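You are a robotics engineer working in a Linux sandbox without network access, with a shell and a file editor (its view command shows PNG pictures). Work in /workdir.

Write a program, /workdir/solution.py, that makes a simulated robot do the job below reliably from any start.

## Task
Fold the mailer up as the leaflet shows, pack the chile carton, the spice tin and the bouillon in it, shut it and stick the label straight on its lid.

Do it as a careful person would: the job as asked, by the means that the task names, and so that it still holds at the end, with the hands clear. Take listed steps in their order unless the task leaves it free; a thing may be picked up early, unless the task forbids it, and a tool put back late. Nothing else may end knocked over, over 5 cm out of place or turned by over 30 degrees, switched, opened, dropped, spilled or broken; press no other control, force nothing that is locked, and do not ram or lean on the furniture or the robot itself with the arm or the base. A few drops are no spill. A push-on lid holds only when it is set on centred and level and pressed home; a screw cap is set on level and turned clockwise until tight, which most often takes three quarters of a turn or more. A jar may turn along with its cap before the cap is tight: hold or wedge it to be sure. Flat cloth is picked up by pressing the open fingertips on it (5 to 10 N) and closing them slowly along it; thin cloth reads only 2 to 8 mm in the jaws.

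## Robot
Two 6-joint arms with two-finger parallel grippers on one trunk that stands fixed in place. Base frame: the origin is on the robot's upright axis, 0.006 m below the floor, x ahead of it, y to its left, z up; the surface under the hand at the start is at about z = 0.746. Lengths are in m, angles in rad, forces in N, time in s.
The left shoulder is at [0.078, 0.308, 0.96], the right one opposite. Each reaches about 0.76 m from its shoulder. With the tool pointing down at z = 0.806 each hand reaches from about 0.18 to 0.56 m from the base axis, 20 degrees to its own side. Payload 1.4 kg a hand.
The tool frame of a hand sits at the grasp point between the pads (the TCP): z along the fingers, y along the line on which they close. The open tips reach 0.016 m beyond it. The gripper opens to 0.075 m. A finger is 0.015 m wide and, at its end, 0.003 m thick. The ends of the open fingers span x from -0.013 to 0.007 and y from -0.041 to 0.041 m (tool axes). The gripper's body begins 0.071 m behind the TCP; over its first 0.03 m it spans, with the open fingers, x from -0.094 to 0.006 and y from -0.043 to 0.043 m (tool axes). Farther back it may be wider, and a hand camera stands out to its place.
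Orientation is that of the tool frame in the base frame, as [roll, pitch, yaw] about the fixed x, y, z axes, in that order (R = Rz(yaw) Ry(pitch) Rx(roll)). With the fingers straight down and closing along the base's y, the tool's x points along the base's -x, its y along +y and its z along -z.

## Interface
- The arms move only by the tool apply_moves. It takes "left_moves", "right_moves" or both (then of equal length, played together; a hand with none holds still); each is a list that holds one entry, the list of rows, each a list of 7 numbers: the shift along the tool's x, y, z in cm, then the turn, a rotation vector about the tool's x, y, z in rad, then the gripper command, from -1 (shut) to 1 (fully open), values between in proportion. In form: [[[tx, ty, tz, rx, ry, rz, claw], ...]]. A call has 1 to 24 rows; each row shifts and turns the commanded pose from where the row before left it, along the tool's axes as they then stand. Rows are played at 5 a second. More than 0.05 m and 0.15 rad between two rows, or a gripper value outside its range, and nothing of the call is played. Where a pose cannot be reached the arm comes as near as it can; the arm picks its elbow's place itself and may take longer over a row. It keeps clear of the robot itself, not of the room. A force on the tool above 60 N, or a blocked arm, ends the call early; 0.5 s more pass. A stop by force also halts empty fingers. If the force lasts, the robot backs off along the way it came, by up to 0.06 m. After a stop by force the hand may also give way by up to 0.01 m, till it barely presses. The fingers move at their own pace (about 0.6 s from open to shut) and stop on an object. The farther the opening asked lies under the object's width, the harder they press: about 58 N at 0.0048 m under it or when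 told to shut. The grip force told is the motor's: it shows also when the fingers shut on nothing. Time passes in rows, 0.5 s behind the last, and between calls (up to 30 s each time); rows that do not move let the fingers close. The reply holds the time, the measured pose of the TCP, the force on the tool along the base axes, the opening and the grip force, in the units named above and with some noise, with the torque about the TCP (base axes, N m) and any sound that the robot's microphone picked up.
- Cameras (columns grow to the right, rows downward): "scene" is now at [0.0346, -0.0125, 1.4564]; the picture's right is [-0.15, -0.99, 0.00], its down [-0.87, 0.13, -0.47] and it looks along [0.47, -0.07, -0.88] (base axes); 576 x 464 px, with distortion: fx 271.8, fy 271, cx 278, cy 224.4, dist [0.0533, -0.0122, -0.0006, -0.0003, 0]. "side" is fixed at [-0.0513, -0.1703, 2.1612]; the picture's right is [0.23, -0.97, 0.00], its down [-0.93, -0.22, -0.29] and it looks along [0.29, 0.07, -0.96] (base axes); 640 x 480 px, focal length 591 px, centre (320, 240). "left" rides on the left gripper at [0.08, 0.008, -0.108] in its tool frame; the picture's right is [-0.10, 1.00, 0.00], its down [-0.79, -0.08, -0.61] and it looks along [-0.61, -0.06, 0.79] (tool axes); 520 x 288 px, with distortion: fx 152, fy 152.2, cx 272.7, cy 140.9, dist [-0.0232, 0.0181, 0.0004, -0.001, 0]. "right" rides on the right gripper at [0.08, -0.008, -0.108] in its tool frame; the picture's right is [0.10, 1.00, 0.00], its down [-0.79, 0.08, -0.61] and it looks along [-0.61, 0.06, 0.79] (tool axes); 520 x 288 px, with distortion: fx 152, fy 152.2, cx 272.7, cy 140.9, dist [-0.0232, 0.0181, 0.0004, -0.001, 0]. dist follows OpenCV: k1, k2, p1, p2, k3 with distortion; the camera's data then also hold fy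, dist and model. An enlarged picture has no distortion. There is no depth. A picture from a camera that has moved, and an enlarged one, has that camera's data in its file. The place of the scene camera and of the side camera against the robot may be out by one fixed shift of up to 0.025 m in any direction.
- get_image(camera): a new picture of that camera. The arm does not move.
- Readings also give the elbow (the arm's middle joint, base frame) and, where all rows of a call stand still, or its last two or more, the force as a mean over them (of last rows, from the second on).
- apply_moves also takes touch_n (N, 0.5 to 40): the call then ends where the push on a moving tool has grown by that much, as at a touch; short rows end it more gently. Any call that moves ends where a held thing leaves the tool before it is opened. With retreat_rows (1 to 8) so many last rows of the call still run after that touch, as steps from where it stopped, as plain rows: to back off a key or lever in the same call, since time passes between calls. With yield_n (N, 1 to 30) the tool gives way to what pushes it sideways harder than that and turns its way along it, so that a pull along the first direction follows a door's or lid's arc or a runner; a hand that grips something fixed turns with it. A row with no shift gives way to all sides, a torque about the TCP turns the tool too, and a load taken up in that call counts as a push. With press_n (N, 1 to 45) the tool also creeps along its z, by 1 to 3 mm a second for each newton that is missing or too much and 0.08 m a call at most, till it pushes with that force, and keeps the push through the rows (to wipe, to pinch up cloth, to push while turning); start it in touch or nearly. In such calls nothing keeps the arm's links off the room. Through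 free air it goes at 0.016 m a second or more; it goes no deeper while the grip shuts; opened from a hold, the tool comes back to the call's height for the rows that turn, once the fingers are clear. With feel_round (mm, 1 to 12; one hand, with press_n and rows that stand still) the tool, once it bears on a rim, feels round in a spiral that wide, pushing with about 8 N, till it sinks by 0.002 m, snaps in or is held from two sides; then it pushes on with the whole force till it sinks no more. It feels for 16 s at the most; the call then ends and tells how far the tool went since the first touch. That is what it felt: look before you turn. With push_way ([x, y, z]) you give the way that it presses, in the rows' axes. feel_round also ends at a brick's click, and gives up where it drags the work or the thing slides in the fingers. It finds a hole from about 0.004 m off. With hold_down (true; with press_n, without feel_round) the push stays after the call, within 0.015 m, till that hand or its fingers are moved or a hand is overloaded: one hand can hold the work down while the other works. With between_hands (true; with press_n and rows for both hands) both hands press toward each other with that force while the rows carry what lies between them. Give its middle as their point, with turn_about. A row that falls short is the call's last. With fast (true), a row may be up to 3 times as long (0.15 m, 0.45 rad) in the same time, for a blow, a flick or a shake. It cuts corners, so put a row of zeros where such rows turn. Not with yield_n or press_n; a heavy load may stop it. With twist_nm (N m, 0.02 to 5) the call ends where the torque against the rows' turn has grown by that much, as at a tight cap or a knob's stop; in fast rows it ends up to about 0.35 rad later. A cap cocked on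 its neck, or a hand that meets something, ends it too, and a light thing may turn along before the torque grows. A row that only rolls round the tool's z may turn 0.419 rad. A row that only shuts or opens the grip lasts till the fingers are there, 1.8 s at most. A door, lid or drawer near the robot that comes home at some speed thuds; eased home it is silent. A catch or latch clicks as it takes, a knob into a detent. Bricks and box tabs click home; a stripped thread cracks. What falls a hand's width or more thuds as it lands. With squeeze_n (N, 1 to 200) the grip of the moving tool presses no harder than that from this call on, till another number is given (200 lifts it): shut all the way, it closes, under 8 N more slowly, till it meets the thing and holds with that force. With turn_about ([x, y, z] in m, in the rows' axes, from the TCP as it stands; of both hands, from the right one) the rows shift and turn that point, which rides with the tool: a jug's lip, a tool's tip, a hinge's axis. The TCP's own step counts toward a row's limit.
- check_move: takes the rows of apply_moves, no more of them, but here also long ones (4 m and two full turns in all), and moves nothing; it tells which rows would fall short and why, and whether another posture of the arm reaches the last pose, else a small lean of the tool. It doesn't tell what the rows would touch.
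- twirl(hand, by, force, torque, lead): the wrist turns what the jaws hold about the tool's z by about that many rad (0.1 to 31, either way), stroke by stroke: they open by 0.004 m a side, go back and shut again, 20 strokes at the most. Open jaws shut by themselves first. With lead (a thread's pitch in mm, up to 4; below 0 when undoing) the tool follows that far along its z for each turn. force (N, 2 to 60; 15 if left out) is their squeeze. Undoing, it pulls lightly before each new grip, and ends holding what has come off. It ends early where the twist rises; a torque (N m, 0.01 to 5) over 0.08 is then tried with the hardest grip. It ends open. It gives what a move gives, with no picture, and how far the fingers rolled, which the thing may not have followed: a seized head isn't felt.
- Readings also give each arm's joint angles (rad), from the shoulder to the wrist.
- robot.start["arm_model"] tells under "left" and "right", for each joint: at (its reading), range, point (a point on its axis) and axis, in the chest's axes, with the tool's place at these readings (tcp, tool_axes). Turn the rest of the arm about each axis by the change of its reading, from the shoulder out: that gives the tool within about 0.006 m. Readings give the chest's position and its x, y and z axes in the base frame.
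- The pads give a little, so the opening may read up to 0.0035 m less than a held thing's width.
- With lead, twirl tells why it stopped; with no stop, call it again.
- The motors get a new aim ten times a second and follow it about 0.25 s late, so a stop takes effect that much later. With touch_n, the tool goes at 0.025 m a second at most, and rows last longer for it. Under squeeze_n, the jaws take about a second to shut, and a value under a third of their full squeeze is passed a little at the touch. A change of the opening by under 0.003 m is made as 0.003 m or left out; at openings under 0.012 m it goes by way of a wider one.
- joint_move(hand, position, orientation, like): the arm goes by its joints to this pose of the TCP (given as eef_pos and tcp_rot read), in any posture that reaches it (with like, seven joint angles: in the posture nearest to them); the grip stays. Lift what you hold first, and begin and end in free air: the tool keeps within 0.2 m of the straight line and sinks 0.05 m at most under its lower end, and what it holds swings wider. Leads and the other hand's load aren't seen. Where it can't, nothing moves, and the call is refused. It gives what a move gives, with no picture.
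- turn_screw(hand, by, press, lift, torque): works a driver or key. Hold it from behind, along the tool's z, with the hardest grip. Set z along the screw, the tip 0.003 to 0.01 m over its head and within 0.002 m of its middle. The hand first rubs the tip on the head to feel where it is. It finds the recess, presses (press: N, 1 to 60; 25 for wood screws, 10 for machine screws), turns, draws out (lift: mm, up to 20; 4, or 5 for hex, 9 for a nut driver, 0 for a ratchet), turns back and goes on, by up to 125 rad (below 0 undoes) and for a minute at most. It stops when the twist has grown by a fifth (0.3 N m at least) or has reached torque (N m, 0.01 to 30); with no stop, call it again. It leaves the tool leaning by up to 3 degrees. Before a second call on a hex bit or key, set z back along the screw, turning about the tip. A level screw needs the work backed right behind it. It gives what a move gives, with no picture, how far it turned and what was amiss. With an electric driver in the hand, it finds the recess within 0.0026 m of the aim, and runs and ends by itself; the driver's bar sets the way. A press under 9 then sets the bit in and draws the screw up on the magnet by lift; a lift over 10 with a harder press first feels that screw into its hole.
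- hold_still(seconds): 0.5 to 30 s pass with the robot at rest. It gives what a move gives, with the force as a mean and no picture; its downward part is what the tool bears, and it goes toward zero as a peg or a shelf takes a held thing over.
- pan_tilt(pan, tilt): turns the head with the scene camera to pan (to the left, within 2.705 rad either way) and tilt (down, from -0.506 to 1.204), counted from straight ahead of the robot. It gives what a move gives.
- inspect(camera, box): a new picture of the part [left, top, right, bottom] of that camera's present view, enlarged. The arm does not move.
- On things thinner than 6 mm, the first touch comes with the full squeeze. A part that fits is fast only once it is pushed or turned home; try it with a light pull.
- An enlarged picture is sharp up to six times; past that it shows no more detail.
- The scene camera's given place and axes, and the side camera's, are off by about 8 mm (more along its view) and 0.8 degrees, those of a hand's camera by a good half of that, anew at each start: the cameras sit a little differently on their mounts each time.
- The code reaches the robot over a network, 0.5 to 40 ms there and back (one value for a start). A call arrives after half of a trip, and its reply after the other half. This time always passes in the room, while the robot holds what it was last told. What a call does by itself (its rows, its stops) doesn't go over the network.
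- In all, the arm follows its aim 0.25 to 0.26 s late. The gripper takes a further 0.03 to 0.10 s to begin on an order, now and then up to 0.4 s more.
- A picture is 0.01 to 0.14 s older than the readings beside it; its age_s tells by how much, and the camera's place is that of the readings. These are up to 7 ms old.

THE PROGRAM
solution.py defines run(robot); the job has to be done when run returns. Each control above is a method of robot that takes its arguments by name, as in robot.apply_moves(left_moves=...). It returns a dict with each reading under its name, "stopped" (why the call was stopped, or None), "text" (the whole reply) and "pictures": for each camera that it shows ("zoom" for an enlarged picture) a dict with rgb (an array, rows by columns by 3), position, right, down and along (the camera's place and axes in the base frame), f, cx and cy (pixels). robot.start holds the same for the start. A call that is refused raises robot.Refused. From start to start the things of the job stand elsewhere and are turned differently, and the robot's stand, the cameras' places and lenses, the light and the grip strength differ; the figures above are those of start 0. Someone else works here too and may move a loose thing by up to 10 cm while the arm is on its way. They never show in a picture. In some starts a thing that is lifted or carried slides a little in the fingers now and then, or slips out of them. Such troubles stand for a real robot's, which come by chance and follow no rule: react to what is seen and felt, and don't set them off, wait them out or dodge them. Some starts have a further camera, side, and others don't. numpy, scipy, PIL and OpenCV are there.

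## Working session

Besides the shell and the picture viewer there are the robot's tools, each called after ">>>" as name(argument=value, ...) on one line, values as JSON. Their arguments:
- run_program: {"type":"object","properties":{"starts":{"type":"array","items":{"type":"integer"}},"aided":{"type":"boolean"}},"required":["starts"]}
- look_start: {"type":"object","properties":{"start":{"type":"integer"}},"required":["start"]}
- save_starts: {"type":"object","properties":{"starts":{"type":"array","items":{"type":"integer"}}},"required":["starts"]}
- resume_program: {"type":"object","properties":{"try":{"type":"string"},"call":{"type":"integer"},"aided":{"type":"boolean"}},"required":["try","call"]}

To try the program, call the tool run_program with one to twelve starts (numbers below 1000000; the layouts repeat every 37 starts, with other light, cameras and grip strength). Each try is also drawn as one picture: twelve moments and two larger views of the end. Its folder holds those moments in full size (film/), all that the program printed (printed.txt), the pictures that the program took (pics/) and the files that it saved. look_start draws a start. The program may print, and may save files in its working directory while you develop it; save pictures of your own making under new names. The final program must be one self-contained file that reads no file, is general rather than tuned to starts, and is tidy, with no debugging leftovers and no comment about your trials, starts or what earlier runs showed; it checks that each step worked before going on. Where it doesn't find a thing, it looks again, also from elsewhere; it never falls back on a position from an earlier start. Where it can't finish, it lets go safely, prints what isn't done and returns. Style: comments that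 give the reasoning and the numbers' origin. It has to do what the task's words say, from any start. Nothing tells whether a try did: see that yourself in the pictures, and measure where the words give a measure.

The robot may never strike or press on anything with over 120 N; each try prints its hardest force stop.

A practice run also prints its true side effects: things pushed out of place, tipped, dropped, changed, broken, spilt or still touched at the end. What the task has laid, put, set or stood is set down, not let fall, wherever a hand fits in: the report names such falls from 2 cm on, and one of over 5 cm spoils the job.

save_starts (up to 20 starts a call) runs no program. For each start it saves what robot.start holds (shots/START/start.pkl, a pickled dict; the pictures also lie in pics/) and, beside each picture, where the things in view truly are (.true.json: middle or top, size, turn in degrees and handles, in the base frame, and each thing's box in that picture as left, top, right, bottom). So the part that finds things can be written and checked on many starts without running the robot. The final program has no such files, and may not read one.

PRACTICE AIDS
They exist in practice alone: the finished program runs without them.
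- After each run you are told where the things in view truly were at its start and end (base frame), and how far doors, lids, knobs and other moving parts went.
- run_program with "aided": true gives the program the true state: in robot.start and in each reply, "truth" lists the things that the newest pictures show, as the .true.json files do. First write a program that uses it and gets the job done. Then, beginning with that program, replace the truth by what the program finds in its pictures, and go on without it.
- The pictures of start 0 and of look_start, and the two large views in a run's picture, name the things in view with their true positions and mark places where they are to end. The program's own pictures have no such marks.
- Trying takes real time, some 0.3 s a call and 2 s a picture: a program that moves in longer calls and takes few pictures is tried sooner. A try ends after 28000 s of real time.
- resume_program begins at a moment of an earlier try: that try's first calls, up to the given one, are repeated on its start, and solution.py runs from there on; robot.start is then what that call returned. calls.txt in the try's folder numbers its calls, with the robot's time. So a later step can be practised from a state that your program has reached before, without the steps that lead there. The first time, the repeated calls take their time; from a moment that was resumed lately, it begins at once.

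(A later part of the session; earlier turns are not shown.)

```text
truly, at the start (base frame, m): mailer middle [0.343, -0.086, 0.751], turned -83.0 degrees; chile carton middle [0.468, 0.16, 0.759], turned 95.0 degrees; mailer inside top [0.347, -0.086, 0.753], turned -83.0 degrees; spice tin middle [0.482, 0.327, 0.758], turned 149.0 degrees; bouillon middle [0.253, -0.402, 0.758], turned -151.0 degrees; label middle [0.43, -0.412, 0.825], turned -102.0 degrees; mailer right front ear middle [0.264, -0.227, 0.751], turned to -0.0 degrees (shut 90.0, open 0.0); mailer right wall top middle [0.365, -0.254, 0.751], turned to 0.0 degrees (shut 90.0, open 0.0); mailer right outer wall middle [0.361, -0.22, 0.751], turned to 0.0 degrees (shut 90.0, open 0.0); mailer right inner wall middle [0.37, -0.288, 0.751], turned to 0.0 degrees (shut 90.0, open 0.0); mailer right back ear middle [0.456, -0.202, 0.751], turned to 0.0 degrees (shut 90.0, open 0.0); mailer front wall middle [0.246, -0.099, 0.751], turned to 0.0 degrees (shut 90.0, open 0.0); label feeder middle [0.462, -0.419, 0.787], turned -102.0 degrees; mailer back wall middle [0.441, -0.073, 0.751], turned to -0.0 degrees (shut 90.0, open 0.0); mailer right lid wing middle [0.553, -0.175, 0.751], turned to 0.0 degrees (shut 90.0, open 0.0); mailer left front ear middle [0.231, 0.03, 0.751], turned to -0.0 degrees (shut 90.0, open 0.0)
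truly, at the end (base frame, m): mailer middle [0.385, 0.014, 0.751], turned -96.0 degrees; chile carton middle [0.398, 0.071, 0.762], turned 172.0 degrees; mailer inside top [0.389, 0.014, 0.753], turned -96.0 degrees; spice tin middle [0.396, 0.018, 0.761], turned 173.0 degrees; bouillon middle [0.39, -0.045, 0.761], turned 173.0 degrees; label middle [0.385, -0.013, 0.814], turned -96.0 degrees; label feeder middle [0.462, -0.419, 0.787], turned -102.0 degrees; mailer left wall top middle [0.396, 0.114, 0.815], turned to 80.9 degrees (shut 90.0, open 0.0); mailer left front ear middle [0.36, 0.118, 0.782], turned to 89.6 degrees (shut 90.0, open 0.0); mailer left outer wall middle [0.396, 0.117, 0.783], turned to 89.6 degrees (shut 90.0, open 0.0); mailer left inner wall middle [0.396, 0.11, 0.784], turned to 98.4 degrees (shut 90.0, open 0.0); mailer left lid wing middle [0.395, 0.106, 0.788], turned to 89.1 degrees (shut 90.0, open 0.0); mailer right wall top middle [0.374, -0.086, 0.815], turned to 80.7 degrees (shut 90.0, open 0.0); mailer left back ear middle [0.432, 0.109, 0.781], turned to 89.6 degrees (shut 90.0, open 0.0); mailer right outer wall middle [0.373, -0.089, 0.783], turned to 89.6 degrees (shut 90.0, open 0.0); mailer right front ear middle [0.337, -0.081, 0.782], turned to 89.6 degrees (shut 90.0, open 0.0)
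truly, parts that move: mailer right front ear turns from 90 (shut) to 0 (open) degrees: -0 at the start, -22.2 to 169.2 on the way, 89.6 at the end; mailer right wall top turns from 90 (shut) to 0 (open) degrees: 0 at the start, 0 to 97.9 on the way, 80.7 at the end; mailer right outer wall turns from 90 (shut) to 0 (open) degrees: 0 at the start, -0.1 to 90.8 on the way, 89.6 at the end; mailer right inner wall turns from 90 (shut) to 0 (open) degrees: 0 at the start, 0 to 109 on the way, 98.6 at the end; mailer right back ear turns from 90 (shut) to 0 (open) degrees: 0 at the start, -16.2 to 153.6 on the way, 89.6 at the end; mailer front wall turns from 90 (shut) to 0 (open) degrees: 0 at the start, 0 to 144.3 on the way, 89.7 at the end; mailer back wall turns from 90 (shut) to 0 (open) degrees: -0 at the start, -0 to 113.3 on the way, 90.7 at the end; mailer right lid wing turns from 90 (shut) to 0 (open) degrees: 0 at the start, 0 to 153 on the way, 90.5 at the end

start 105: the program ran to its end; ended at 1578 s after 817 calls; force stops 0; side effects: none; picture: runs/107_start105/film.png
truly, at the start (base frame, m): mailer middle [0.431, -0.006, 0.738], turned -78.0 degrees; chile carton middle [0.421, 0.431, 0.745], turned -58.0 degrees; mailer inside top [0.435, -0.005, 0.739], turned -78.0 degrees; spice tin middle [0.374, 0.313, 0.745], turned -20.0 degrees; bouillon middle [0.228, -0.37, 0.744], turned -90.0 degrees; label middle [0.389, -0.405, 0.811], turned -94.0 degrees; mailer right front ear middle [0.362, -0.152, 0.738], turned to -0.0 degrees (shut 90.0, open 0.0); mailer front wall middle [0.335, -0.025, 0.738], turned to 0.0 degrees (shut 90.0, open 0.0); mailer left front ear middle [0.31, 0.102, 0.738], turned to -0.0 degrees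 (shut 90.0, open 0.0); mailer left wall top middle [0.397, 0.161, 0.738], turned to 0.0 degrees (shut 90.0, open 0.0); mailer left outer wall middle [0.404, 0.126, 0.738], turned to 0.0 degrees (shut 90.0, open 0.0); mailer right outer wall middle [0.458, -0.138, 0.738], turned to 0.0 degrees (shut 90.0, open 0.0); mailer left inner wall middle [0.39, 0.194, 0.738], turned to 0.0 degrees (shut 90.0, open 0.0); mailer right wall top middle [0.465, -0.172, 0.738], turned to 0.0 degrees (shut 90.0, open 0.0); mailer right inner wall middle [0.472, -0.206, 0.738], turned to 0.0 degrees (shut 90.0, open 0.0); mailer left back ear middle [0.5, 0.141, 0.738], turned to 0.0 degrees (shut 90.0, open 0.0)
truly, at the end (base frame, m): mailer middle [0.389, -0.017, 0.738], turned -90.0 degrees; chile carton middle [0.392, 0.034, 0.748], turned 1.0 degrees; mailer inside top [0.393, -0.017, 0.739], turned -90.0 degrees; spice tin middle [0.388, -0.016, 0.748], turned 0.0 degrees; bouillon middle [0.396, -0.073, 0.747], turned 180.0 degrees; label middle [0.389, -0.039, 0.8], turned -90.0 degrees; label feeder middle [0.422, -0.408, 0.774], turned -94.0 degrees; mailer right wall top middle [0.389, -0.117, 0.802], turned to 80.5 degrees (shut 90.0, open 0.0); mailer left wall top middle [0.39, 0.083, 0.801], turned to 82.1 degrees (shut 90.0, open 0.0); mailer right front ear middle [0.352, -0.117, 0.769], turned to 89.6 degrees (shut 90.0, open 0.0); mailer left front ear middle [0.353, 0.083, 0.769], turned to 89.6 degrees (shut 90.0, open 0.0); mailer right outer wall middle [0.389, -0.12, 0.77], turned to 89.6 degrees (shut 90.0, open 0.0); mailer left outer wall middle [0.39, 0.087, 0.77], turned to 89.6 degrees (shut 90.0, open 0.0); mailer right inner wall middle [0.389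, -0.113, 0.771], turned to 98.8 degrees (shut 90.0, open 0.0); mailer right lid wing middle [0.389, -0.109, 0.775], turned to 90.6 degrees (shut 90.0, open 0.0); mailer left inner wall middle [0.39, 0.079, 0.771], turned to 97.1 degrees (shut 90.0, open 0.0)
truly, parts that move: mailer right front ear turns from 90 (shut) to 0 (open) degrees: -0 at the start, -27.5 to 163.3 on the way, 89.6 at the end; mailer front wall turns from 90 (shut) to 0 (open) degrees: 0 at the start, 0 to 146.2 on the way, 89.2 at the end; mailer left front ear turns from 90 (shut) to 0 (open) degrees: -0 at the start, -27.5 to 169.8 on the way, 89.6 at the end; mailer left wall top turns from 90 (shut) to 0 (open) degrees: 0 at the start, 0 to 98.3 on the way, 82.1 at the end; mailer left outer wall turns from 90 (shut) to 0 (open) degrees: 0 at the start, -0.2 to 90.4 on the way, 89.6 at the end; mailer right outer wall turns from 90 (shut) to 0 (open) degrees: 0 at the start, -0.1 to 90.5 on the way, 89.6 at the end; mailer left inner wall turns from 90 (shut) to 0 (open) degrees: 0 at the start, 0 to 114.4 on the way, 97.1 at the end; mailer right wall top turns from 90 (shut) to 0 (open) degrees: 0 at the start, 0 to 97.3 on the way, 80.5 at the end

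start 106: the program ran to its end; ended at 1645 s after 850 calls; force stops 0; side effects: none; picture: runs/107_start106/film.png
truly, at the start (base frame, m): mailer middle [0.235, -0.034, 0.747], turned -110.0 degrees; chile carton middle [0.634, 0.126, 0.755], turned -86.0 degrees; mailer inside top [0.239, -0.035, 0.749], turned -110.0 degrees; spice tin middle [0.347, 0.286, 0.754], turned 87.0 degrees; bouillon middle [0.218, -0.401, 0.754], turned -75.0 degrees; label middle [0.335, -0.434, 0.821], turned -117.0 degrees; mailer left outer wall middle [0.28, 0.094, 0.747], turned to 0.0 degrees (shut 90.0, open 0.0); mailer left wall top middle [0.292, 0.126, 0.747], turned to 0.0 degrees (shut 90.0, open 0.0); mailer left front ear middle [0.188, 0.121, 0.747], turned to -0.0 degrees (shut 90.0, open 0.0); mailer left back ear middle [0.37, 0.056, 0.747], turned to 0.0 degrees (shut 90.0, open 0.0); mailer left inner wall middle [0.304, 0.159, 0.747], turned to 0.0 degrees (shut 90.0, open 0.0); mailer front wall middle [0.143, -0.001, 0.747], turned to 0.0 degrees (shut 90.0, open 0.0); mailer right back ear middle [0.282, -0.188, 0.747], turned to 0.0 degrees (shut 90.0, open 0.0); mailer back wall middle [0.327, -0.067, 0.747], turned to -0.0 degrees (shut 90.0, open 0.0); mailer right lid wing middle [0.38, -0.209, 0.747], turned to 0.0 degrees (shut 90.0, open 0.0); mailer right wall top middle [0.177, -0.193, 0.747], turned to 0.0 degrees (shut 90.0, open 0.0)
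truly, at the end (base frame, m): mailer middle [0.383, 0.022, 0.747], turned -87.0 degrees; chile carton middle [0.383, 0.074, 0.758], turned 2.0 degrees; mailer inside top [0.387, 0.022, 0.749], turned -87.0 degrees; spice tin middle [0.385, 0.02, 0.757], turned -178.0 degrees; bouillon middle [0.395, -0.036, 0.757], turned 5.0 degrees; label middle [0.391, 0.0, 0.81], turned -87.0 degrees; label feeder middle [0.364, -0.449, 0.783], turned -117.0 degrees; mailer left wall top middle [0.378, 0.122, 0.811], turned to 79.7 degrees (shut 90.0, open 0.0); mailer left front ear middle [0.342, 0.12, 0.778], turned to 89.6 degrees (shut 90.0, open 0.0); mailer left outer wall middle [0.378, 0.125, 0.779], turned to 89.7 degrees (shut 90.0, open 0.0); mailer left inner wall middle [0.379, 0.118, 0.781], turned to 99.5 degrees (shut 90.0, open 0.0); mailer left lid wing middle [0.378, 0.114, 0.785], turned to 90.0 degrees (shut 90.0, open 0.0); mailer right wall top middle [0.388, -0.078, 0.811], turned to 80.9 degrees (shut 90.0, open 0.0); mailer left back ear middle [0.414, 0.124, 0.777], turned to 89.6 degrees (shut 90.0, open 0.0); mailer right front ear middle [0.351, -0.08, 0.778], turned to 89.6 degrees (shut 90.0, open 0.0); mailer right outer wall middle [0.388, -0.082, 0.779], turned to 89.6 degrees (shut 90.0, open 0.0)
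truly, parts that move: mailer left outer wall turns from 90 (shut) to 0 (open) degrees: 0 at the start, -0.3 to 90.4 on the way, 89.7 at the end; mailer left wall top turns from 90 (shut) to 0 (open) degrees: 0 at the start, 0 to 98.3 on the way, 79.7 at the end; mailer left front ear turns from 90 (shut) to 0 (open) degrees: -0 at the start, -21.7 to 166 on the way, 89.6 at the end; mailer left back ear turns from 90 (shut) to 0 (open) degrees: 0 at the start, -16.9 to 154 on the way, 89.6 at the end; mailer left inner wall turns from 90 (shut) to 0 (open) degrees: 0 at the start, 0 to 108.6 on the way, 99.5 at the end; mailer front wall turns from 90 (shut) to 0 (open) degrees: 0 at the start, 0 to 144.2 on the way, 89.3 at the end; mailer right back ear turns from 90 (shut) to 0 (open) degrees: 0 at the start, -16.9 to 155.2 on the way, 89.6 at the end; mailer back wall turns from 90 (shut) to 0 (open) degrees: -0 at the start, -0.1 to 143.5 on the way, 91.1 at the end

start 107: the program ran to its end; ended at 496 s after 390 calls; force stops 0; side effects: none; picture: runs/107_start107/film.png
truly, at the start (base frame, m): mailer middle [0.257, 0.107, 0.747], turned -87.0 degrees; chile carton middle [0.297, 0.568, 0.754], turned -107.0 degrees; mailer inside top [0.261, 0.107, 0.748], turned -87.0 degrees; spice tin middle [0.222, 0.402, 0.754], turned -86.0 degrees; bouillon middle [0.3, -0.209, 0.753], turned 1.0 degrees; label middle [0.448, -0.101, 0.821], turned -102.0 degrees; mailer left inner wall middle [0.247, 0.311, 0.747], turned to 0.0 degrees (shut 90.0, open 0.0); mailer left wall top middle [0.249, 0.277, 0.747], turned to 0.0 degrees (shut 90.0, open 0.0); mailer left back ear middle [0.347, 0.241, 0.747], turned to 0.0 degrees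 (shut 90.0, open 0.0); mailer left outer wall middle [0.251, 0.242, 0.747], turned to 0.0 degrees (shut 90.0, open 0.0); mailer left lid wing middle [0.447, 0.232, 0.747], turned to 0.0 degrees (shut 90.0, open 0.0); mailer left front ear middle [0.154, 0.232, 0.747], turned to -0.0 degrees (shut 90.0, open 0.0); mailer back wall middle [0.355, 0.112, 0.747], turned to -0.0 degrees (shut 90.0, open 0.0); mailer right inner wall middle [0.267, -0.097, 0.747], turned to 0.0 degrees (shut 90.0, open 0.0); label feeder middle [0.481, -0.108, 0.783], turned -102.0 degrees; mailer lid middle [0.451, 0.116, 0.747], turned to -0.0 degrees (shut 90.0, open 0.0)
truly, at the end (base frame, m): mailer middle [0.351, 0.245, 0.747], turned -78.0 degrees; chile carton middle [0.297, 0.568, 0.754], turned -107.0 degrees; mailer inside top [0.355, 0.246, 0.748], turned -78.0 degrees; spice tin middle [0.42, 0.551, 0.754], turned -78.0 degrees; bouillon middle [0.3, -0.209, 0.753], turned 1.0 degrees; label middle [0.448, -0.101, 0.821], turned -102.0 degrees; mailer left outer wall middle [0.322, 0.377, 0.747], turned to 0.0 degrees (shut 90.0, open 0.0); mailer left wall top middle [0.314, 0.411, 0.747], turned to -0.0 degrees (shut 90.0, open 0.0); mailer left front ear middle [0.229, 0.351, 0.747], turned to 0.0 degrees (shut 90.0, open 0.0); mailer left inner wall middle [0.307, 0.444, 0.747], turned to 0.0 degrees (shut 90.0, open 0.0); mailer left back ear middle [0.417, 0.392, 0.748], turned to 1.2 degrees (shut 90.0, open 0.0); mailer front wall middle [0.256, 0.224, 0.747], turned to 0.0 degrees (shut 90.0, open 0.0); mailer back wall middle [0.447, 0.266, 0.747], turned to 0.0 degrees (shut 90.0, open 0.0); mailer left lid wing middle [0.517, 0.4, 0.747], turned to 0.0 degrees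 (shut 90.0, open 0.0); mailer lid middle [0.541, 0.287, 0.747], turned to -0.0 degrees (shut 90.0, open 0.0); mailer right outer wall middle [0.38, 0.113, 0.747], turned to 0.5 degrees (shut 90.0, open 0.0)
truly, parts that move: mailer left inner wall turns from 90 (shut) to 0 (open) degrees: 0 at the start, 0 to 0 on the way, 0 at the end; mailer left wall top turns from 90 (shut) to 0 (open) degrees: 0 at the start, 0 to 0 on the way, -0 at the end; mailer left back ear turns from 90 (shut) to 0 (open) degrees: 0 at the start, 0 to 6.2 on the way, 1.2 at the end; mailer left outer wall turns from 90 (shut) to 0 (open) degrees: 0 at the start, 0 to 0 on the way, 0 at the end; mailer left lid wing turns from 90 (shut) to 0 (open) degrees: 0 at the start, 0 to 0 on the way, 0 at the end; mailer left front ear turns from 90 (shut) to 0 (open) degrees: -0 at the start, -0 to -0 on the way, 0 at the end; mailer back wall turns from 90 (shut) to 0 (open) degrees: -0 at the start, -0 to -0 on the way, 0 at the end; mailer right inner wall turns from 90 (shut) to 0 (open) degrees: 0 at the start, 0 to 1.8 on the way, 1.2 at the end

start 108: the program ran to its end; ended at 1583 s after 832 calls; force stops 0; side effects: none; picture: runs/107_start108/film.png
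truly, at the start (base frame, m): mailer middle [0.271, 0.0, 0.736], turned -124.0 degrees; chile carton middle [0.261, 0.404, 0.744], turned 169.0 degrees; mailer inside top [0.274, -0.002, 0.738], turned -124.0 degrees; spice tin middle [0.36, 0.296, 0.743], turned 112.0 degrees; bouillon middle [0.281, -0.265, 0.743], turned -102.0 degrees; label middle [0.424, -0.329, 0.81], turned -126.0 degrees; mailer left outer wall middle [0.346, 0.112, 0.736], turned to 0.0 degrees (shut 90.0, open 0.0); mailer left front ear middle [0.263, 0.162, 0.736], turned to -0.0 degrees (shut 90.0, open 0.0); mailer left wall top middle [0.365, 0.141, 0.736], turned to 0.0 degrees (shut 90.0, open 0.0); mailer left inner wall middle [0.384, 0.17, 0.736], turned to 0.0 degrees (shut 90.0, open 0.0); mailer left back ear middle [0.424, 0.054, 0.736], turned to 0.0 degrees (shut 90.0, open 0.0); mailer front wall middle [0.19, 0.054, 0.736], turned to 0.0 degrees (shut 90.0, open 0.0); mailer right back ear middle [0.279, -0.162, 0.736], turned to 0.0 degrees (shut 90.0, open 0.0); mailer back wall middle [0.353, -0.055, 0.736], turned to -0.0 degrees (shut 90.0, open 0.0); mailer right lid wing middle [0.37, -0.205, 0.736], turned to 0.0 degrees (shut 90.0, open 0.0); mailer right outer wall middle [0.196, -0.112, 0.736], turned to 0.0 degrees (shut 90.0, open 0.0)
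truly, at the end (base frame, m): mailer middle [0.383, 0.001, 0.736], turned -89.0 degrees; chile carton middle [0.388, 0.053, 0.747], turned -179.0 degrees; mailer inside top [0.387, 0.001, 0.738], turned -89.0 degrees; spice tin middle [0.386, 0.002, 0.746], turned -180.0 degrees; label middle [0.384, -0.017, 0.799], turned -88.0 degrees; label feeder middle [0.451, -0.349, 0.772], turned -126.0 degrees; mailer right wall top middle [0.385, -0.099, 0.8], turned to 81.5 degrees (shut 90.0, open 0.0); mailer left wall top middle [0.381, 0.101, 0.8], turned to 81.4 degrees (shut 90.0, open 0.0); mailer left front ear middle [0.344, 0.1, 0.767], turned to 89.6 degrees (shut 90.0, open 0.0); mailer right outer wall middle [0.385, -0.103, 0.768], turned to 89.6 degrees (shut 90.0, open 0.0); mailer left outer wall middle [0.381, 0.104, 0.768], turned to 89.6 degrees (shut 90.0, open 0.0); mailer right inner wall middle [0.385, -0.096, 0.769], turned to 97.7 degrees (shut 90.0, open 0.0); mailer left inner wall middle [0.382, 0.097, 0.769], turned to 97.9 degrees (shut 90.0, open 0.0); mailer right lid wing middle [0.384, -0.092, 0.774], turned to 89.1 degrees (shut 90.0, open 0.0); mailer left lid wing middle [0.381, 0.093, 0.774], turned to 89.1 degrees (shut 90.0, open 0.0); mailer left back ear middle [0.417, 0.102, 0.766], turned to 89.6 degrees (shut 90.0, open 0.0)
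truly, parts that move: mailer left outer wall turns from 90 (shut) to 0 (open) degrees: 0 at the start, -0.2 to 90.4 on the way, 89.6 at the end; mailer left front ear turns from 90 (shut) to 0 (open) degrees: -0 at the start, -24.2 to 161.5 on the way, 89.6 at the end; mailer left wall top turns from 90 (shut) to 0 (open) degrees: 0 at the start, 0 to 98.2 on the way, 81.4 at the end; mailer left inner wall turns from 90 (shut) to 0 (open) degrees: 0 at the start, 0 to 110 on the way, 97.9 at the end; mailer left back ear turns from 90 (shut) to 0 (open) degrees: 0 at the start, -17.2 to 153.9 on the way, 89.6 at the end; mailer front wall turns from 90 (shut) to 0 (open) degrees: 0 at the start, 0 to 145.1 on the way, 89.2 at the end; mailer right back ear turns from 90 (shut) to 0 (open) degrees: 0 at the start, -17.2 to 147 on the way, 89.6 at the end; mailer back wall turns from 90 (shut) to 0 (open) degrees: -0 at the start, -0 to 143.7 on the way, 91.2 at the end

start 109: the program ran to its end; ended at 1595 s after 840 calls; force stops 0; side effects: none; picture: runs/107_start109/film.png
truly, at the start (base frame, m): mailer middle [0.319, -0.077, 0.732], turned -129.0 degrees; chile carton middle [0.525, 0.228, 0.74], turned -115.0 degrees; mailer inside top [0.322, -0.079, 0.734], turned -129.0 degrees; spice tin middle [0.315, 0.189, 0.739], turned 25.0 degrees; bouillon middle [0.526, -0.418, 0.739], turned 47.0 degrees; label middle [0.338, -0.52, 0.806], turned -81.0 degrees; mailer right back ear middle [0.312, -0.239, 0.732], turned to 0.0 degrees (shut 90.0, open 0.0); mailer front wall middle [0.243, -0.015, 0.732], turned to 0.0 degrees (shut 90.0, open 0.0); mailer left front ear middle [0.326, 0.085, 0.732], turned to -0.0 degrees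 (shut 90.0, open 0.0); mailer right lid wing middle [0.399, -0.29, 0.732], turned to 0.0 degrees (shut 90.0, open 0.0); mailer right outer wall middle [0.234, -0.182, 0.732], turned to 0.0 degrees (shut 90.0, open 0.0); mailer right wall top middle [0.212, -0.209, 0.732], turned to 0.0 degrees (shut 90.0, open 0.0); mailer right inner wall middle [0.19, -0.235, 0.732], turned to 0.0 degrees (shut 90.0, open 0.0); mailer back wall middle [0.395, -0.139, 0.732], turned to -0.0 degrees (shut 90.0, open 0.0); mailer left outer wall middle [0.404, 0.028, 0.732], turned to 0.0 degrees (shut 90.0, open 0.0); mailer left wall top middle [0.426, 0.055, 0.732], turned to 0.0 degrees (shut 90.0, open 0.0)
truly, at the end (base frame, m): mailer middle [0.384, -0.005, 0.732], turned -72.0 degrees; chile carton middle [0.375, 0.046, 0.743], turned 17.0 degrees; mailer inside top [0.388, -0.004, 0.734], turned -72.0 degrees; spice tin middle [0.402, -0.003, 0.742], turned 17.0 degrees; bouillon middle [0.411, -0.054, 0.742], turned 17.0 degrees; label middle [0.387, -0.023, 0.795], turned -73.0 degrees; label feeder middle [0.371, -0.515, 0.768], turned -81.0 degrees; mailer right front ear middle [0.379, -0.111, 0.763], turned to 89.6 degrees (shut 90.0, open 0.0); mailer right wall top middle [0.414, -0.1, 0.796], turned to 80.2 degrees (shut 90.0, open 0.0); mailer left wall top middle [0.353, 0.091, 0.796], turned to 81.3 degrees (shut 90.0, open 0.0); mailer right outer wall middle [0.415, -0.103, 0.764], turned to 89.6 degrees (shut 90.0, open 0.0); mailer left outer wall middle [0.352, 0.094, 0.764], turned to 89.6 degrees (shut 90.0, open 0.0); mailer right inner wall middle [0.413, -0.097, 0.766], turned to 99.0 degrees (shut 90.0, open 0.0); mailer left back ear middle [0.388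, 0.102, 0.762], turned to 89.6 degrees (shut 90.0, open 0.0); mailer right lid wing middle [0.411, -0.092, 0.77], turned to 92.3 degrees (shut 90.0, open 0.0); mailer left inner wall middle [0.355, 0.087, 0.765], turned to 97.9 degrees (shut 90.0, open 0.0)
truly, parts that move: mailer right back ear turns from 90 (shut) to 0 (open) degrees: 0 at the start, -17.9 to 151.6 on the way, 89.6 at the end; mailer front wall turns from 90 (shut) to 0 (open) degrees: 0 at the start, 0 to 145.5 on the way, 89.6 at the end; mailer left front ear turns from 90 (shut) to 0 (open) degrees: -0 at the start, -25.5 to 161.9 on the way, 89.6 at the end; mailer right lid wing turns from 90 (shut) to 0 (open) degrees: 0 at the start, 0 to 154.7 on the way, 92.3 at the end; mailer right outer wall turns from 90 (shut) to 0 (open) degrees: 0 at the start, -0.1 to 90.6 on the way, 89.6 at the end; mailer right wall top turns from 90 (shut) to 0 (open) degrees: 0 at the start, 0 to 97 on the way, 80.2 at the end; mailer right inner wall turns from 90 (shut) to 0 (open) degrees: 0 at the start, 0 to 108.8 on the way, 99 at the end; mailer back wall turns from 90 (shut) to 0 (open) degrees: -0 at the start, -0 to 111.7 on the way, 90.8 at the end

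start 110: the program ran to its end; ended at 1377 s after 718 calls; force stops 0; side effects: none; picture: runs/107_start110/film.png
truly, at the start (base frame, m): mailer middle [0.363, 0.06, 0.742], turned -86.0 degrees; chile carton middle [0.309, 0.491, 0.75], turned 40.0 degrees; mailer inside top [0.367, 0.06, 0.744], turned -86.0 degrees; spice tin middle [0.334, 0.353, 0.749], turned -178.0 degrees; bouillon middle [0.344, -0.307, 0.749], turned -44.0 degrees; label middle [0.478, -0.368, 0.816], turned -69.0 degrees; mailer right front ear middle [0.276, -0.077, 0.742], turned to -0.0 degrees (shut 90.0, open 0.0); mailer right outer wall middle [0.373, -0.075, 0.742], turned to 0.0 degrees (shut 90.0, open 0.0); mailer left wall top middle [0.351, 0.229, 0.742], turned to 0.0 degrees (shut 90.0, open 0.0); mailer left outer wall middle [0.353, 0.194, 0.742], turned to 0.0 degrees (shut 90.0, open 0.0); mailer right wall top middle [0.376, -0.11, 0.742], turned to 0.0 degrees (shut 90.0, open 0.0); mailer left inner wall middle [0.348, 0.263, 0.742], turned to 0.0 degrees (shut 90.0, open 0.0); mailer front wall middle [0.266, 0.052, 0.742], turned to 0.0 degrees (shut 90.0, open 0.0); mailer right inner wall middle [0.378, -0.144, 0.742], turned to 0.0 degrees (shut 90.0, open 0.0); mailer left front ear middle [0.257, 0.182, 0.742], turned to -0.0 degrees (shut 90.0, open 0.0); mailer left back ear middle [0.45, 0.196, 0.742], turned to 0.0 degrees (shut 90.0, open 0.0)
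truly, at the end (base frame, m): mailer middle [0.393, 0.015, 0.742], turned -86.0 degrees; chile carton middle [0.391, 0.071, 0.753], turned 4.0 degrees; mailer inside top [0.397, 0.015, 0.744], turned -86.0 degrees; spice tin middle [0.403, 0.016, 0.752], turned -177.0 degrees; bouillon middle [0.405, -0.045, 0.752], turned 3.0 degrees; label middle [0.396, -0.006, 0.805], turned -86.0 degrees; label feeder middle [0.509, -0.357, 0.778], turned -69.0 degrees; mailer left wall top middle [0.386, 0.115, 0.806], turned to 80.7 degrees (shut 90.0, open 0.0); mailer right wall top middle [0.4, -0.085, 0.806], turned to 80.4 degrees (shut 90.0, open 0.0); mailer left front ear middle [0.349, 0.112, 0.773], turned to 89.6 degrees (shut 90.0, open 0.0); mailer left outer wall middle [0.386, 0.118, 0.774], turned to 89.6 degrees (shut 90.0, open 0.0); mailer left inner wall middle [0.386, 0.111, 0.775], turned to 98.6 degrees (shut 90.0, open 0.0); mailer left lid wing middle [0.386, 0.107, 0.779], turned to 89.8 degrees (shut 90.0, open 0.0); mailer right outer wall middle [0.401, -0.088, 0.774], turned to 89.6 degrees (shut 90.0, open 0.0); mailer right inner wall middle [0.4, -0.081, 0.775], turned to 98.8 degrees (shut 90.0, open 0.0); mailer left back ear middle [0.422, 0.117, 0.772], turned to 89.6 degrees (shut 90.0, open 0.0)
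truly, parts that move: mailer right front ear turns from 90 (shut) to 0 (open) degrees: -0 at the start, -26.1 to 157.2 on the way, 89.6 at the end; mailer right outer wall turns from 90 (shut) to 0 (open) degrees: 0 at the start, 0 to 90.4 on the way, 89.6 at the end; mailer left wall top turns from 90 (shut) to 0 (open) degrees: 0 at the start, 0 to 98.3 on the way, 80.7 at the end; mailer left outer wall turns from 90 (shut) to 0 (open) degrees: 0 at the start, -0.3 to 90.4 on the way, 89.6 at the end; mailer right wall top turns from 90 (shut) to 0 (open) degrees: 0 at the start, 0 to 98.4 on the way, 80.4 at the end; mailer left inner wall turns from 90 (shut) to 0 (open) degrees: 0 at the start, 0 to 110 on the way, 98.6 at the end; mailer front wall turns from 90 (shut) to 0 (open) degrees: 0 at the start, 0 to 145.7 on the way, 89.3 at the end; mailer right inner wall turns from 90 (shut) to 0 (open) degrees: 0 at the start, 0 to 109.9 on the way, 98.8 at the end

start 111: the program ran to its end; ended at 1493 s after 810 calls; force stops 0; side effects: none; picture: runs/107_start111/film.png
truly, at the start (base frame, m): mailer middle [0.345, -0.064, 0.748], turned -79.0 degrees; chile carton middle [0.682, 0.144, 0.755], turned -46.0 degrees; mailer inside top [0.349, -0.063, 0.749], turned -79.0 degrees; spice tin middle [0.432, 0.316, 0.755], turned 124.0 degrees; bouillon middle [0.214, -0.443, 0.754], turned -178.0 degrees; label middle [0.462, -0.351, 0.821], turned -117.0 degrees; mailer left front ear middle [0.225, 0.044, 0.748], turned to -0.0 degrees (shut 90.0, open 0.0); mailer left outer wall middle [0.319, 0.068, 0.748], turned to 0.0 degrees (shut 90.0, open 0.0); mailer left wall top middle [0.312, 0.102, 0.748], turned to 0.0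 degrees (shut 90.0, open 0.0); mailer left inner wall middle [0.306, 0.136, 0.748], turned to 0.0 degrees (shut 90.0, open 0.0); mailer right front ear middle [0.275, -0.21, 0.748], turned to -0.0 degrees (shut 90.0, open 0.0); mailer right outer wall middle [0.371, -0.197, 0.748], turned to 0.0 degrees (shut 90.0, open 0.0); mailer front wall middle [0.249, -0.083, 0.748], turned to 0.0 degrees (shut 90.0, open 0.0); mailer right wall top middle [0.378, -0.231, 0.748], turned to 0.0 degrees (shut 90.0, open 0.0); mailer left back ear middle [0.415, 0.082, 0.748], turned to 0.0 degrees (shut 90.0, open 0.0); mailer right inner wall middle [0.385, -0.265, 0.748], turned to 0.0 degrees (shut 90.0, open 0.0)
truly, at the end (base frame, m): mailer middle [0.384, 0.052, 0.748], turned -89.0 degrees; chile carton middle [0.389, 0.108, 0.758], turned 1.0 degrees; mailer inside top [0.388, 0.052, 0.749], turned -89.0 degrees; spice tin middle [0.393, 0.055, 0.758], turned 179.0 degrees; bouillon middle [0.393, -0.006, 0.757], turned -178.0 degrees; label middle [0.385, 0.035, 0.81], turned -88.0 degrees; mailer left wall top middle [0.382, 0.152, 0.811], turned to 79.9 degrees (shut 90.0, open 0.0); label feeder middle [0.491, -0.367, 0.784], turned -117.0 degrees; mailer left front ear middle [0.345, 0.151, 0.778], turned to 89.6 degrees (shut 90.0, open 0.0); mailer left outer wall middle [0.382, 0.155, 0.779], turned to 89.6 degrees (shut 90.0, open 0.0); mailer left inner wall middle [0.382, 0.148, 0.781], turned to 99.3 degrees (shut 90.0, open 0.0); mailer left lid wing middle [0.382, 0.144, 0.785], turned to 89.1 degrees (shut 90.0, open 0.0); mailer left back ear middle [0.418, 0.152, 0.777], turned to 89.6 degrees (shut 90.0, open 0.0); mailer lid middle [0.384, 0.052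, 0.808], turned to 90.9 degrees (shut 90.0, open 0.0); mailer front wall middle [0.317, 0.05, 0.779], turned to 89.2 degrees (shut 90.0, open 0.0); mailer tuck flap middle [0.32, 0.05, 0.778], turned to 88.7 degrees (shut 90.0, open 0.0)
truly, parts that move: mailer left front ear turns from 90 (shut) to 0 (open) degrees: -0 at the start, -20.4 to 167 on the way, 89.6 at the end; mailer left outer wall turns from 90 (shut) to 0 (open) degrees: 0 at the start, -0.2 to 90.4 on the way, 89.6 at the end; mailer left wall top turns from 90 (shut) to 0 (open) degrees: 0 at the start, 0 to 99.1 on the way, 79.9 at the end; mailer left inner wall turns from 90 (shut) to 0 (open) degrees: 0 at the start, 0 to 108.8 on the way, 99.3 at the end; mailer right front ear turns from 90 (shut) to 0 (open) degrees: -0 at the start, -20.4 to 157.5 on the way, 89.6 at the end; mailer right outer wall turns from 90 (shut) to 0 (open) degrees: 0 at the start, -0.1 to 90.4 on the way, 89.6 at the end; mailer front wall turns from 90 (shut) to 0 (open) degrees: 0 at the start, 0 to 143.7 on the way, 89.2 at the end; mailer right wall top turns from 90 (shut) to 0 (open) degrees: 0 at the start, 0 to 98.5 on the way, 79.9 at the end

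start 112: the program ran to its end; ended at 1432 s after 774 calls; force stops 0; side effects: none; picture: runs/107_start112/film.png
truly, at the start (base frame, m): mailer middle [0.351, 0.022, 0.744], turned -116.0 degrees; chile carton middle [0.589, 0.367, 0.752], turned -75.0 degrees; mailer inside top [0.355, 0.021, 0.746], turned -116.0 degrees; spice tin middle [0.375, 0.31, 0.751], turned 1.0 degrees; bouillon middle [0.383, -0.323, 0.751], turned -140.0 degrees; label middle [0.541, -0.413, 0.818], turned -105.0 degrees; mailer left front ear middle [0.321, 0.182, 0.744], turned to -0.0 degrees (shut 90.0, open 0.0); mailer front wall middle [0.263, 0.066, 0.744], turned to 0.0 degrees (shut 90.0, open 0.0); mailer left outer wall middle [0.411, 0.144, 0.744], turned to 0.0 degrees (shut 90.0, open 0.0); mailer left wall top middle [0.426, 0.175, 0.744], turned to 0.0 degrees (shut 90.0, open 0.0); mailer left inner wall middle [0.441, 0.206, 0.744], turned to 0.0 degrees (shut 90.0, open 0.0); mailer right outer wall middle [0.291, -0.099, 0.744], turned to 0.0 degrees (shut 90.0, open 0.0); mailer right wall top middle [0.276, -0.13, 0.744], turned to 0.0 degrees (shut 90.0, open 0.0); mailer right front ear middle [0.207, -0.051, 0.744], turned to -0.0 degrees (shut 90.0, open 0.0); mailer right inner wall middle [0.261, -0.161, 0.744], turned to 0.0 degrees (shut 90.0, open 0.0); mailer left back ear middle [0.495, 0.096, 0.744], turned to 0.0 degrees (shut 90.0, open 0.0)
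truly, at the end (base frame, m): mailer middle [0.383, 0.009, 0.744], turned -90.0 degrees; chile carton middle [0.386, 0.062, 0.755], turned 2.0 degrees; mailer inside top [0.387, 0.009, 0.746], turned -90.0 degrees; spice tin middle [0.397, 0.011, 0.754], turned 0.0 degrees; bouillon middle [0.389, -0.045, 0.754], turned 180.0 degrees; label middle [0.385, -0.011, 0.807], turned -90.0 degrees; mailer left wall top middle [0.383, 0.11, 0.808], turned to 81.0 degrees (shut 90.0, open 0.0); mailer left front ear middle [0.346, 0.11, 0.775], turned to 89.6 degrees (shut 90.0, open 0.0); mailer right wall top middle [0.383, -0.091, 0.808], turned to 80.6 degrees (shut 90.0, open 0.0); mailer left outer wall middle [0.383, 0.113, 0.776], turned to 89.6 degrees (shut 90.0, open 0.0); mailer left inner wall middle [0.383, 0.106, 0.778], turned to 98.3 degrees (shut 90.0, open 0.0); mailer left lid wing middle [0.383, 0.1, 0.782], turned to 92.4 degrees (shut 90.0, open 0.0); mailer right outer wall middle [0.383, -0.094, 0.776], turned to 89.6 degrees (shut 90.0, open 0.0); mailer right inner wall middle [0.383, -0.087, 0.778], turned to 98.7 degrees (shut 90.0, open 0.0); label feeder middle [0.573, -0.422, 0.78], turned -105.0 degrees; mailer right lid wing middle [0.383, -0.082, 0.782], turned to 91.3 degrees (shut 90.0, open 0.0)
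truly, parts that move: mailer left front ear turns from 90 (shut) to 0 (open) degrees: -0 at the start, -22.9 to 162.4 on the way, 89.6 at the end; mailer front wall turns from 90 (shut) to 0 (open) degrees: 0 at the start, 0 to 144.6 on the way, 89.2 at the end; mailer left outer wall turns from 90 (shut) to 0 (open) degrees: 0 at the start, -0.4 to 90.4 on the way, 89.6 at the end; mailer left wall top turns from 90 (shut) to 0 (open) degrees: 0 at the start, 0 to 98.8 on the way, 81 at the end; mailer left inner wall turns from 90 (shut) to 0 (open) degrees: 0 at the start, 0 to 109.3 on the way, 98.3 at the end; mailer right outer wall turns from 90 (shut) to 0 (open) degrees: 0 at the start, -0.1 to 90.5 on the way, 89.6 at the end; mailer right wall top turns from 90 (shut) to 0 (open) degrees: 0 at the start, 0 to 98.3 on the way, 80.6 at the end; mailer right front ear turns from 90 (shut) to 0 (open) degrees: -0 at the start, -22.9 to 160.3 on the way, 89.6 at the end
```

```bash
cd /workdir; ls runs | tail -15; grep "^>>\|^FAIL\|^==" runs/107_start107/log.txt | cut -c1-260 | head -40
```

```text
106_start73
106_start82
106_start91
107_start101
107_start102
107_start103
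107_start104
107_start105
107_start106
107_start107
107_start108
107_start109
107_start110
107_start111
107_start112
== getting_ready call 102 t119 cpu9
>> While trying to fold the front wall: that is out of reach.
>> While trying to fold the front wall: that is out of reach.
>> While trying to fold the front wall: that is out of reach.
>> While trying to fold the front wall: that is out of reach.
>> While trying to fold the front wall: that is out of reach.
>> While trying to fold the front wall: that is out of reach.
>> While trying to fold the front wall: that is out of reach.
>> While trying to fold the front wall: that is out of reach.
>> Trying once more: could not fold the front wall.
>> While trying to fold the front wall: that is out of reach.
>> While trying to fold the front wall: that is out of reach.
>> While trying to fold the front wall: that is out of reach.
>> While trying to fold the front wall: that is out of reach.
>> While trying to fold the front wall: that is out of reach.
>> While trying to fold the front wall: that is out of reach.
>> While trying to fold the front wall: that is out of reach.
>> While trying to fold the front wall: that is out of reach.
FAIL Trouble('could not fold the front wall') phases:3080 carry_out:2920 front_wall:2515 fold_in_turn:2163 insist:1483
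```

```bash
cd /workdir; for d in runs/107_start1*; do echo "--- $d"; grep "^>>\|^FAIL" $d/log.txt | grep -v "run ahead" | cut -c1-160 | head -8; done; wc -l src/*.py
```

```text
--- runs/107_start101
>> While trying to pack the spice tin: out of reach.
--- runs/107_start102
>> While trying to pack the spice tin: stopped in row 8 (left hand): the held thing left the tool; the commanded pose is now the measured one.
--- runs/107_start103
>> While trying to bring the mailer within reach: the mailer has moved.
--- runs/107_start104
--- runs/107_start105
--- runs/107_start106
--- runs/107_start107
>> While trying to fold the front wall: that is out of reach.
>> While trying to fold the front wall: that is out of reach.
>> While trying to fold the front wall: that is out of reach.
>> While trying to fold the front wall: that is out of reach.
>> While trying to fold the front wall: that is out of reach.
>> While trying to fold the front wall: that is out of reach.
>> While trying to fold the front wall: that is out of reach.
>> While trying to fold the front wall: that is out of reach.
--- runs/107_start108
--- runs/107_start109
--- runs/107_start110
>> While trying to fold the tuck flap and the right lid wing: that is out of reach.
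--- runs/107_start111
--- runs/107_start112
    10 src/05_doc.py
   131 src/10_kin.py
   239 src/15_arm.py
   142 src/20_see.py
   127 src/25_blank.py
    95 src/30_mailer.py
   180 src/35_plan.py
   199 src/40_eyes.py
   225 src/45_move.py
   221 src/47_job.py
    97 src/48_slide.py
   283 src/49_packs.py
   135 src/49_place.py
   453 src/50_fold.py
   179 src/60_lid.py
   189 src/65_label.py
    28 src/70_run.py
  2933 total
```

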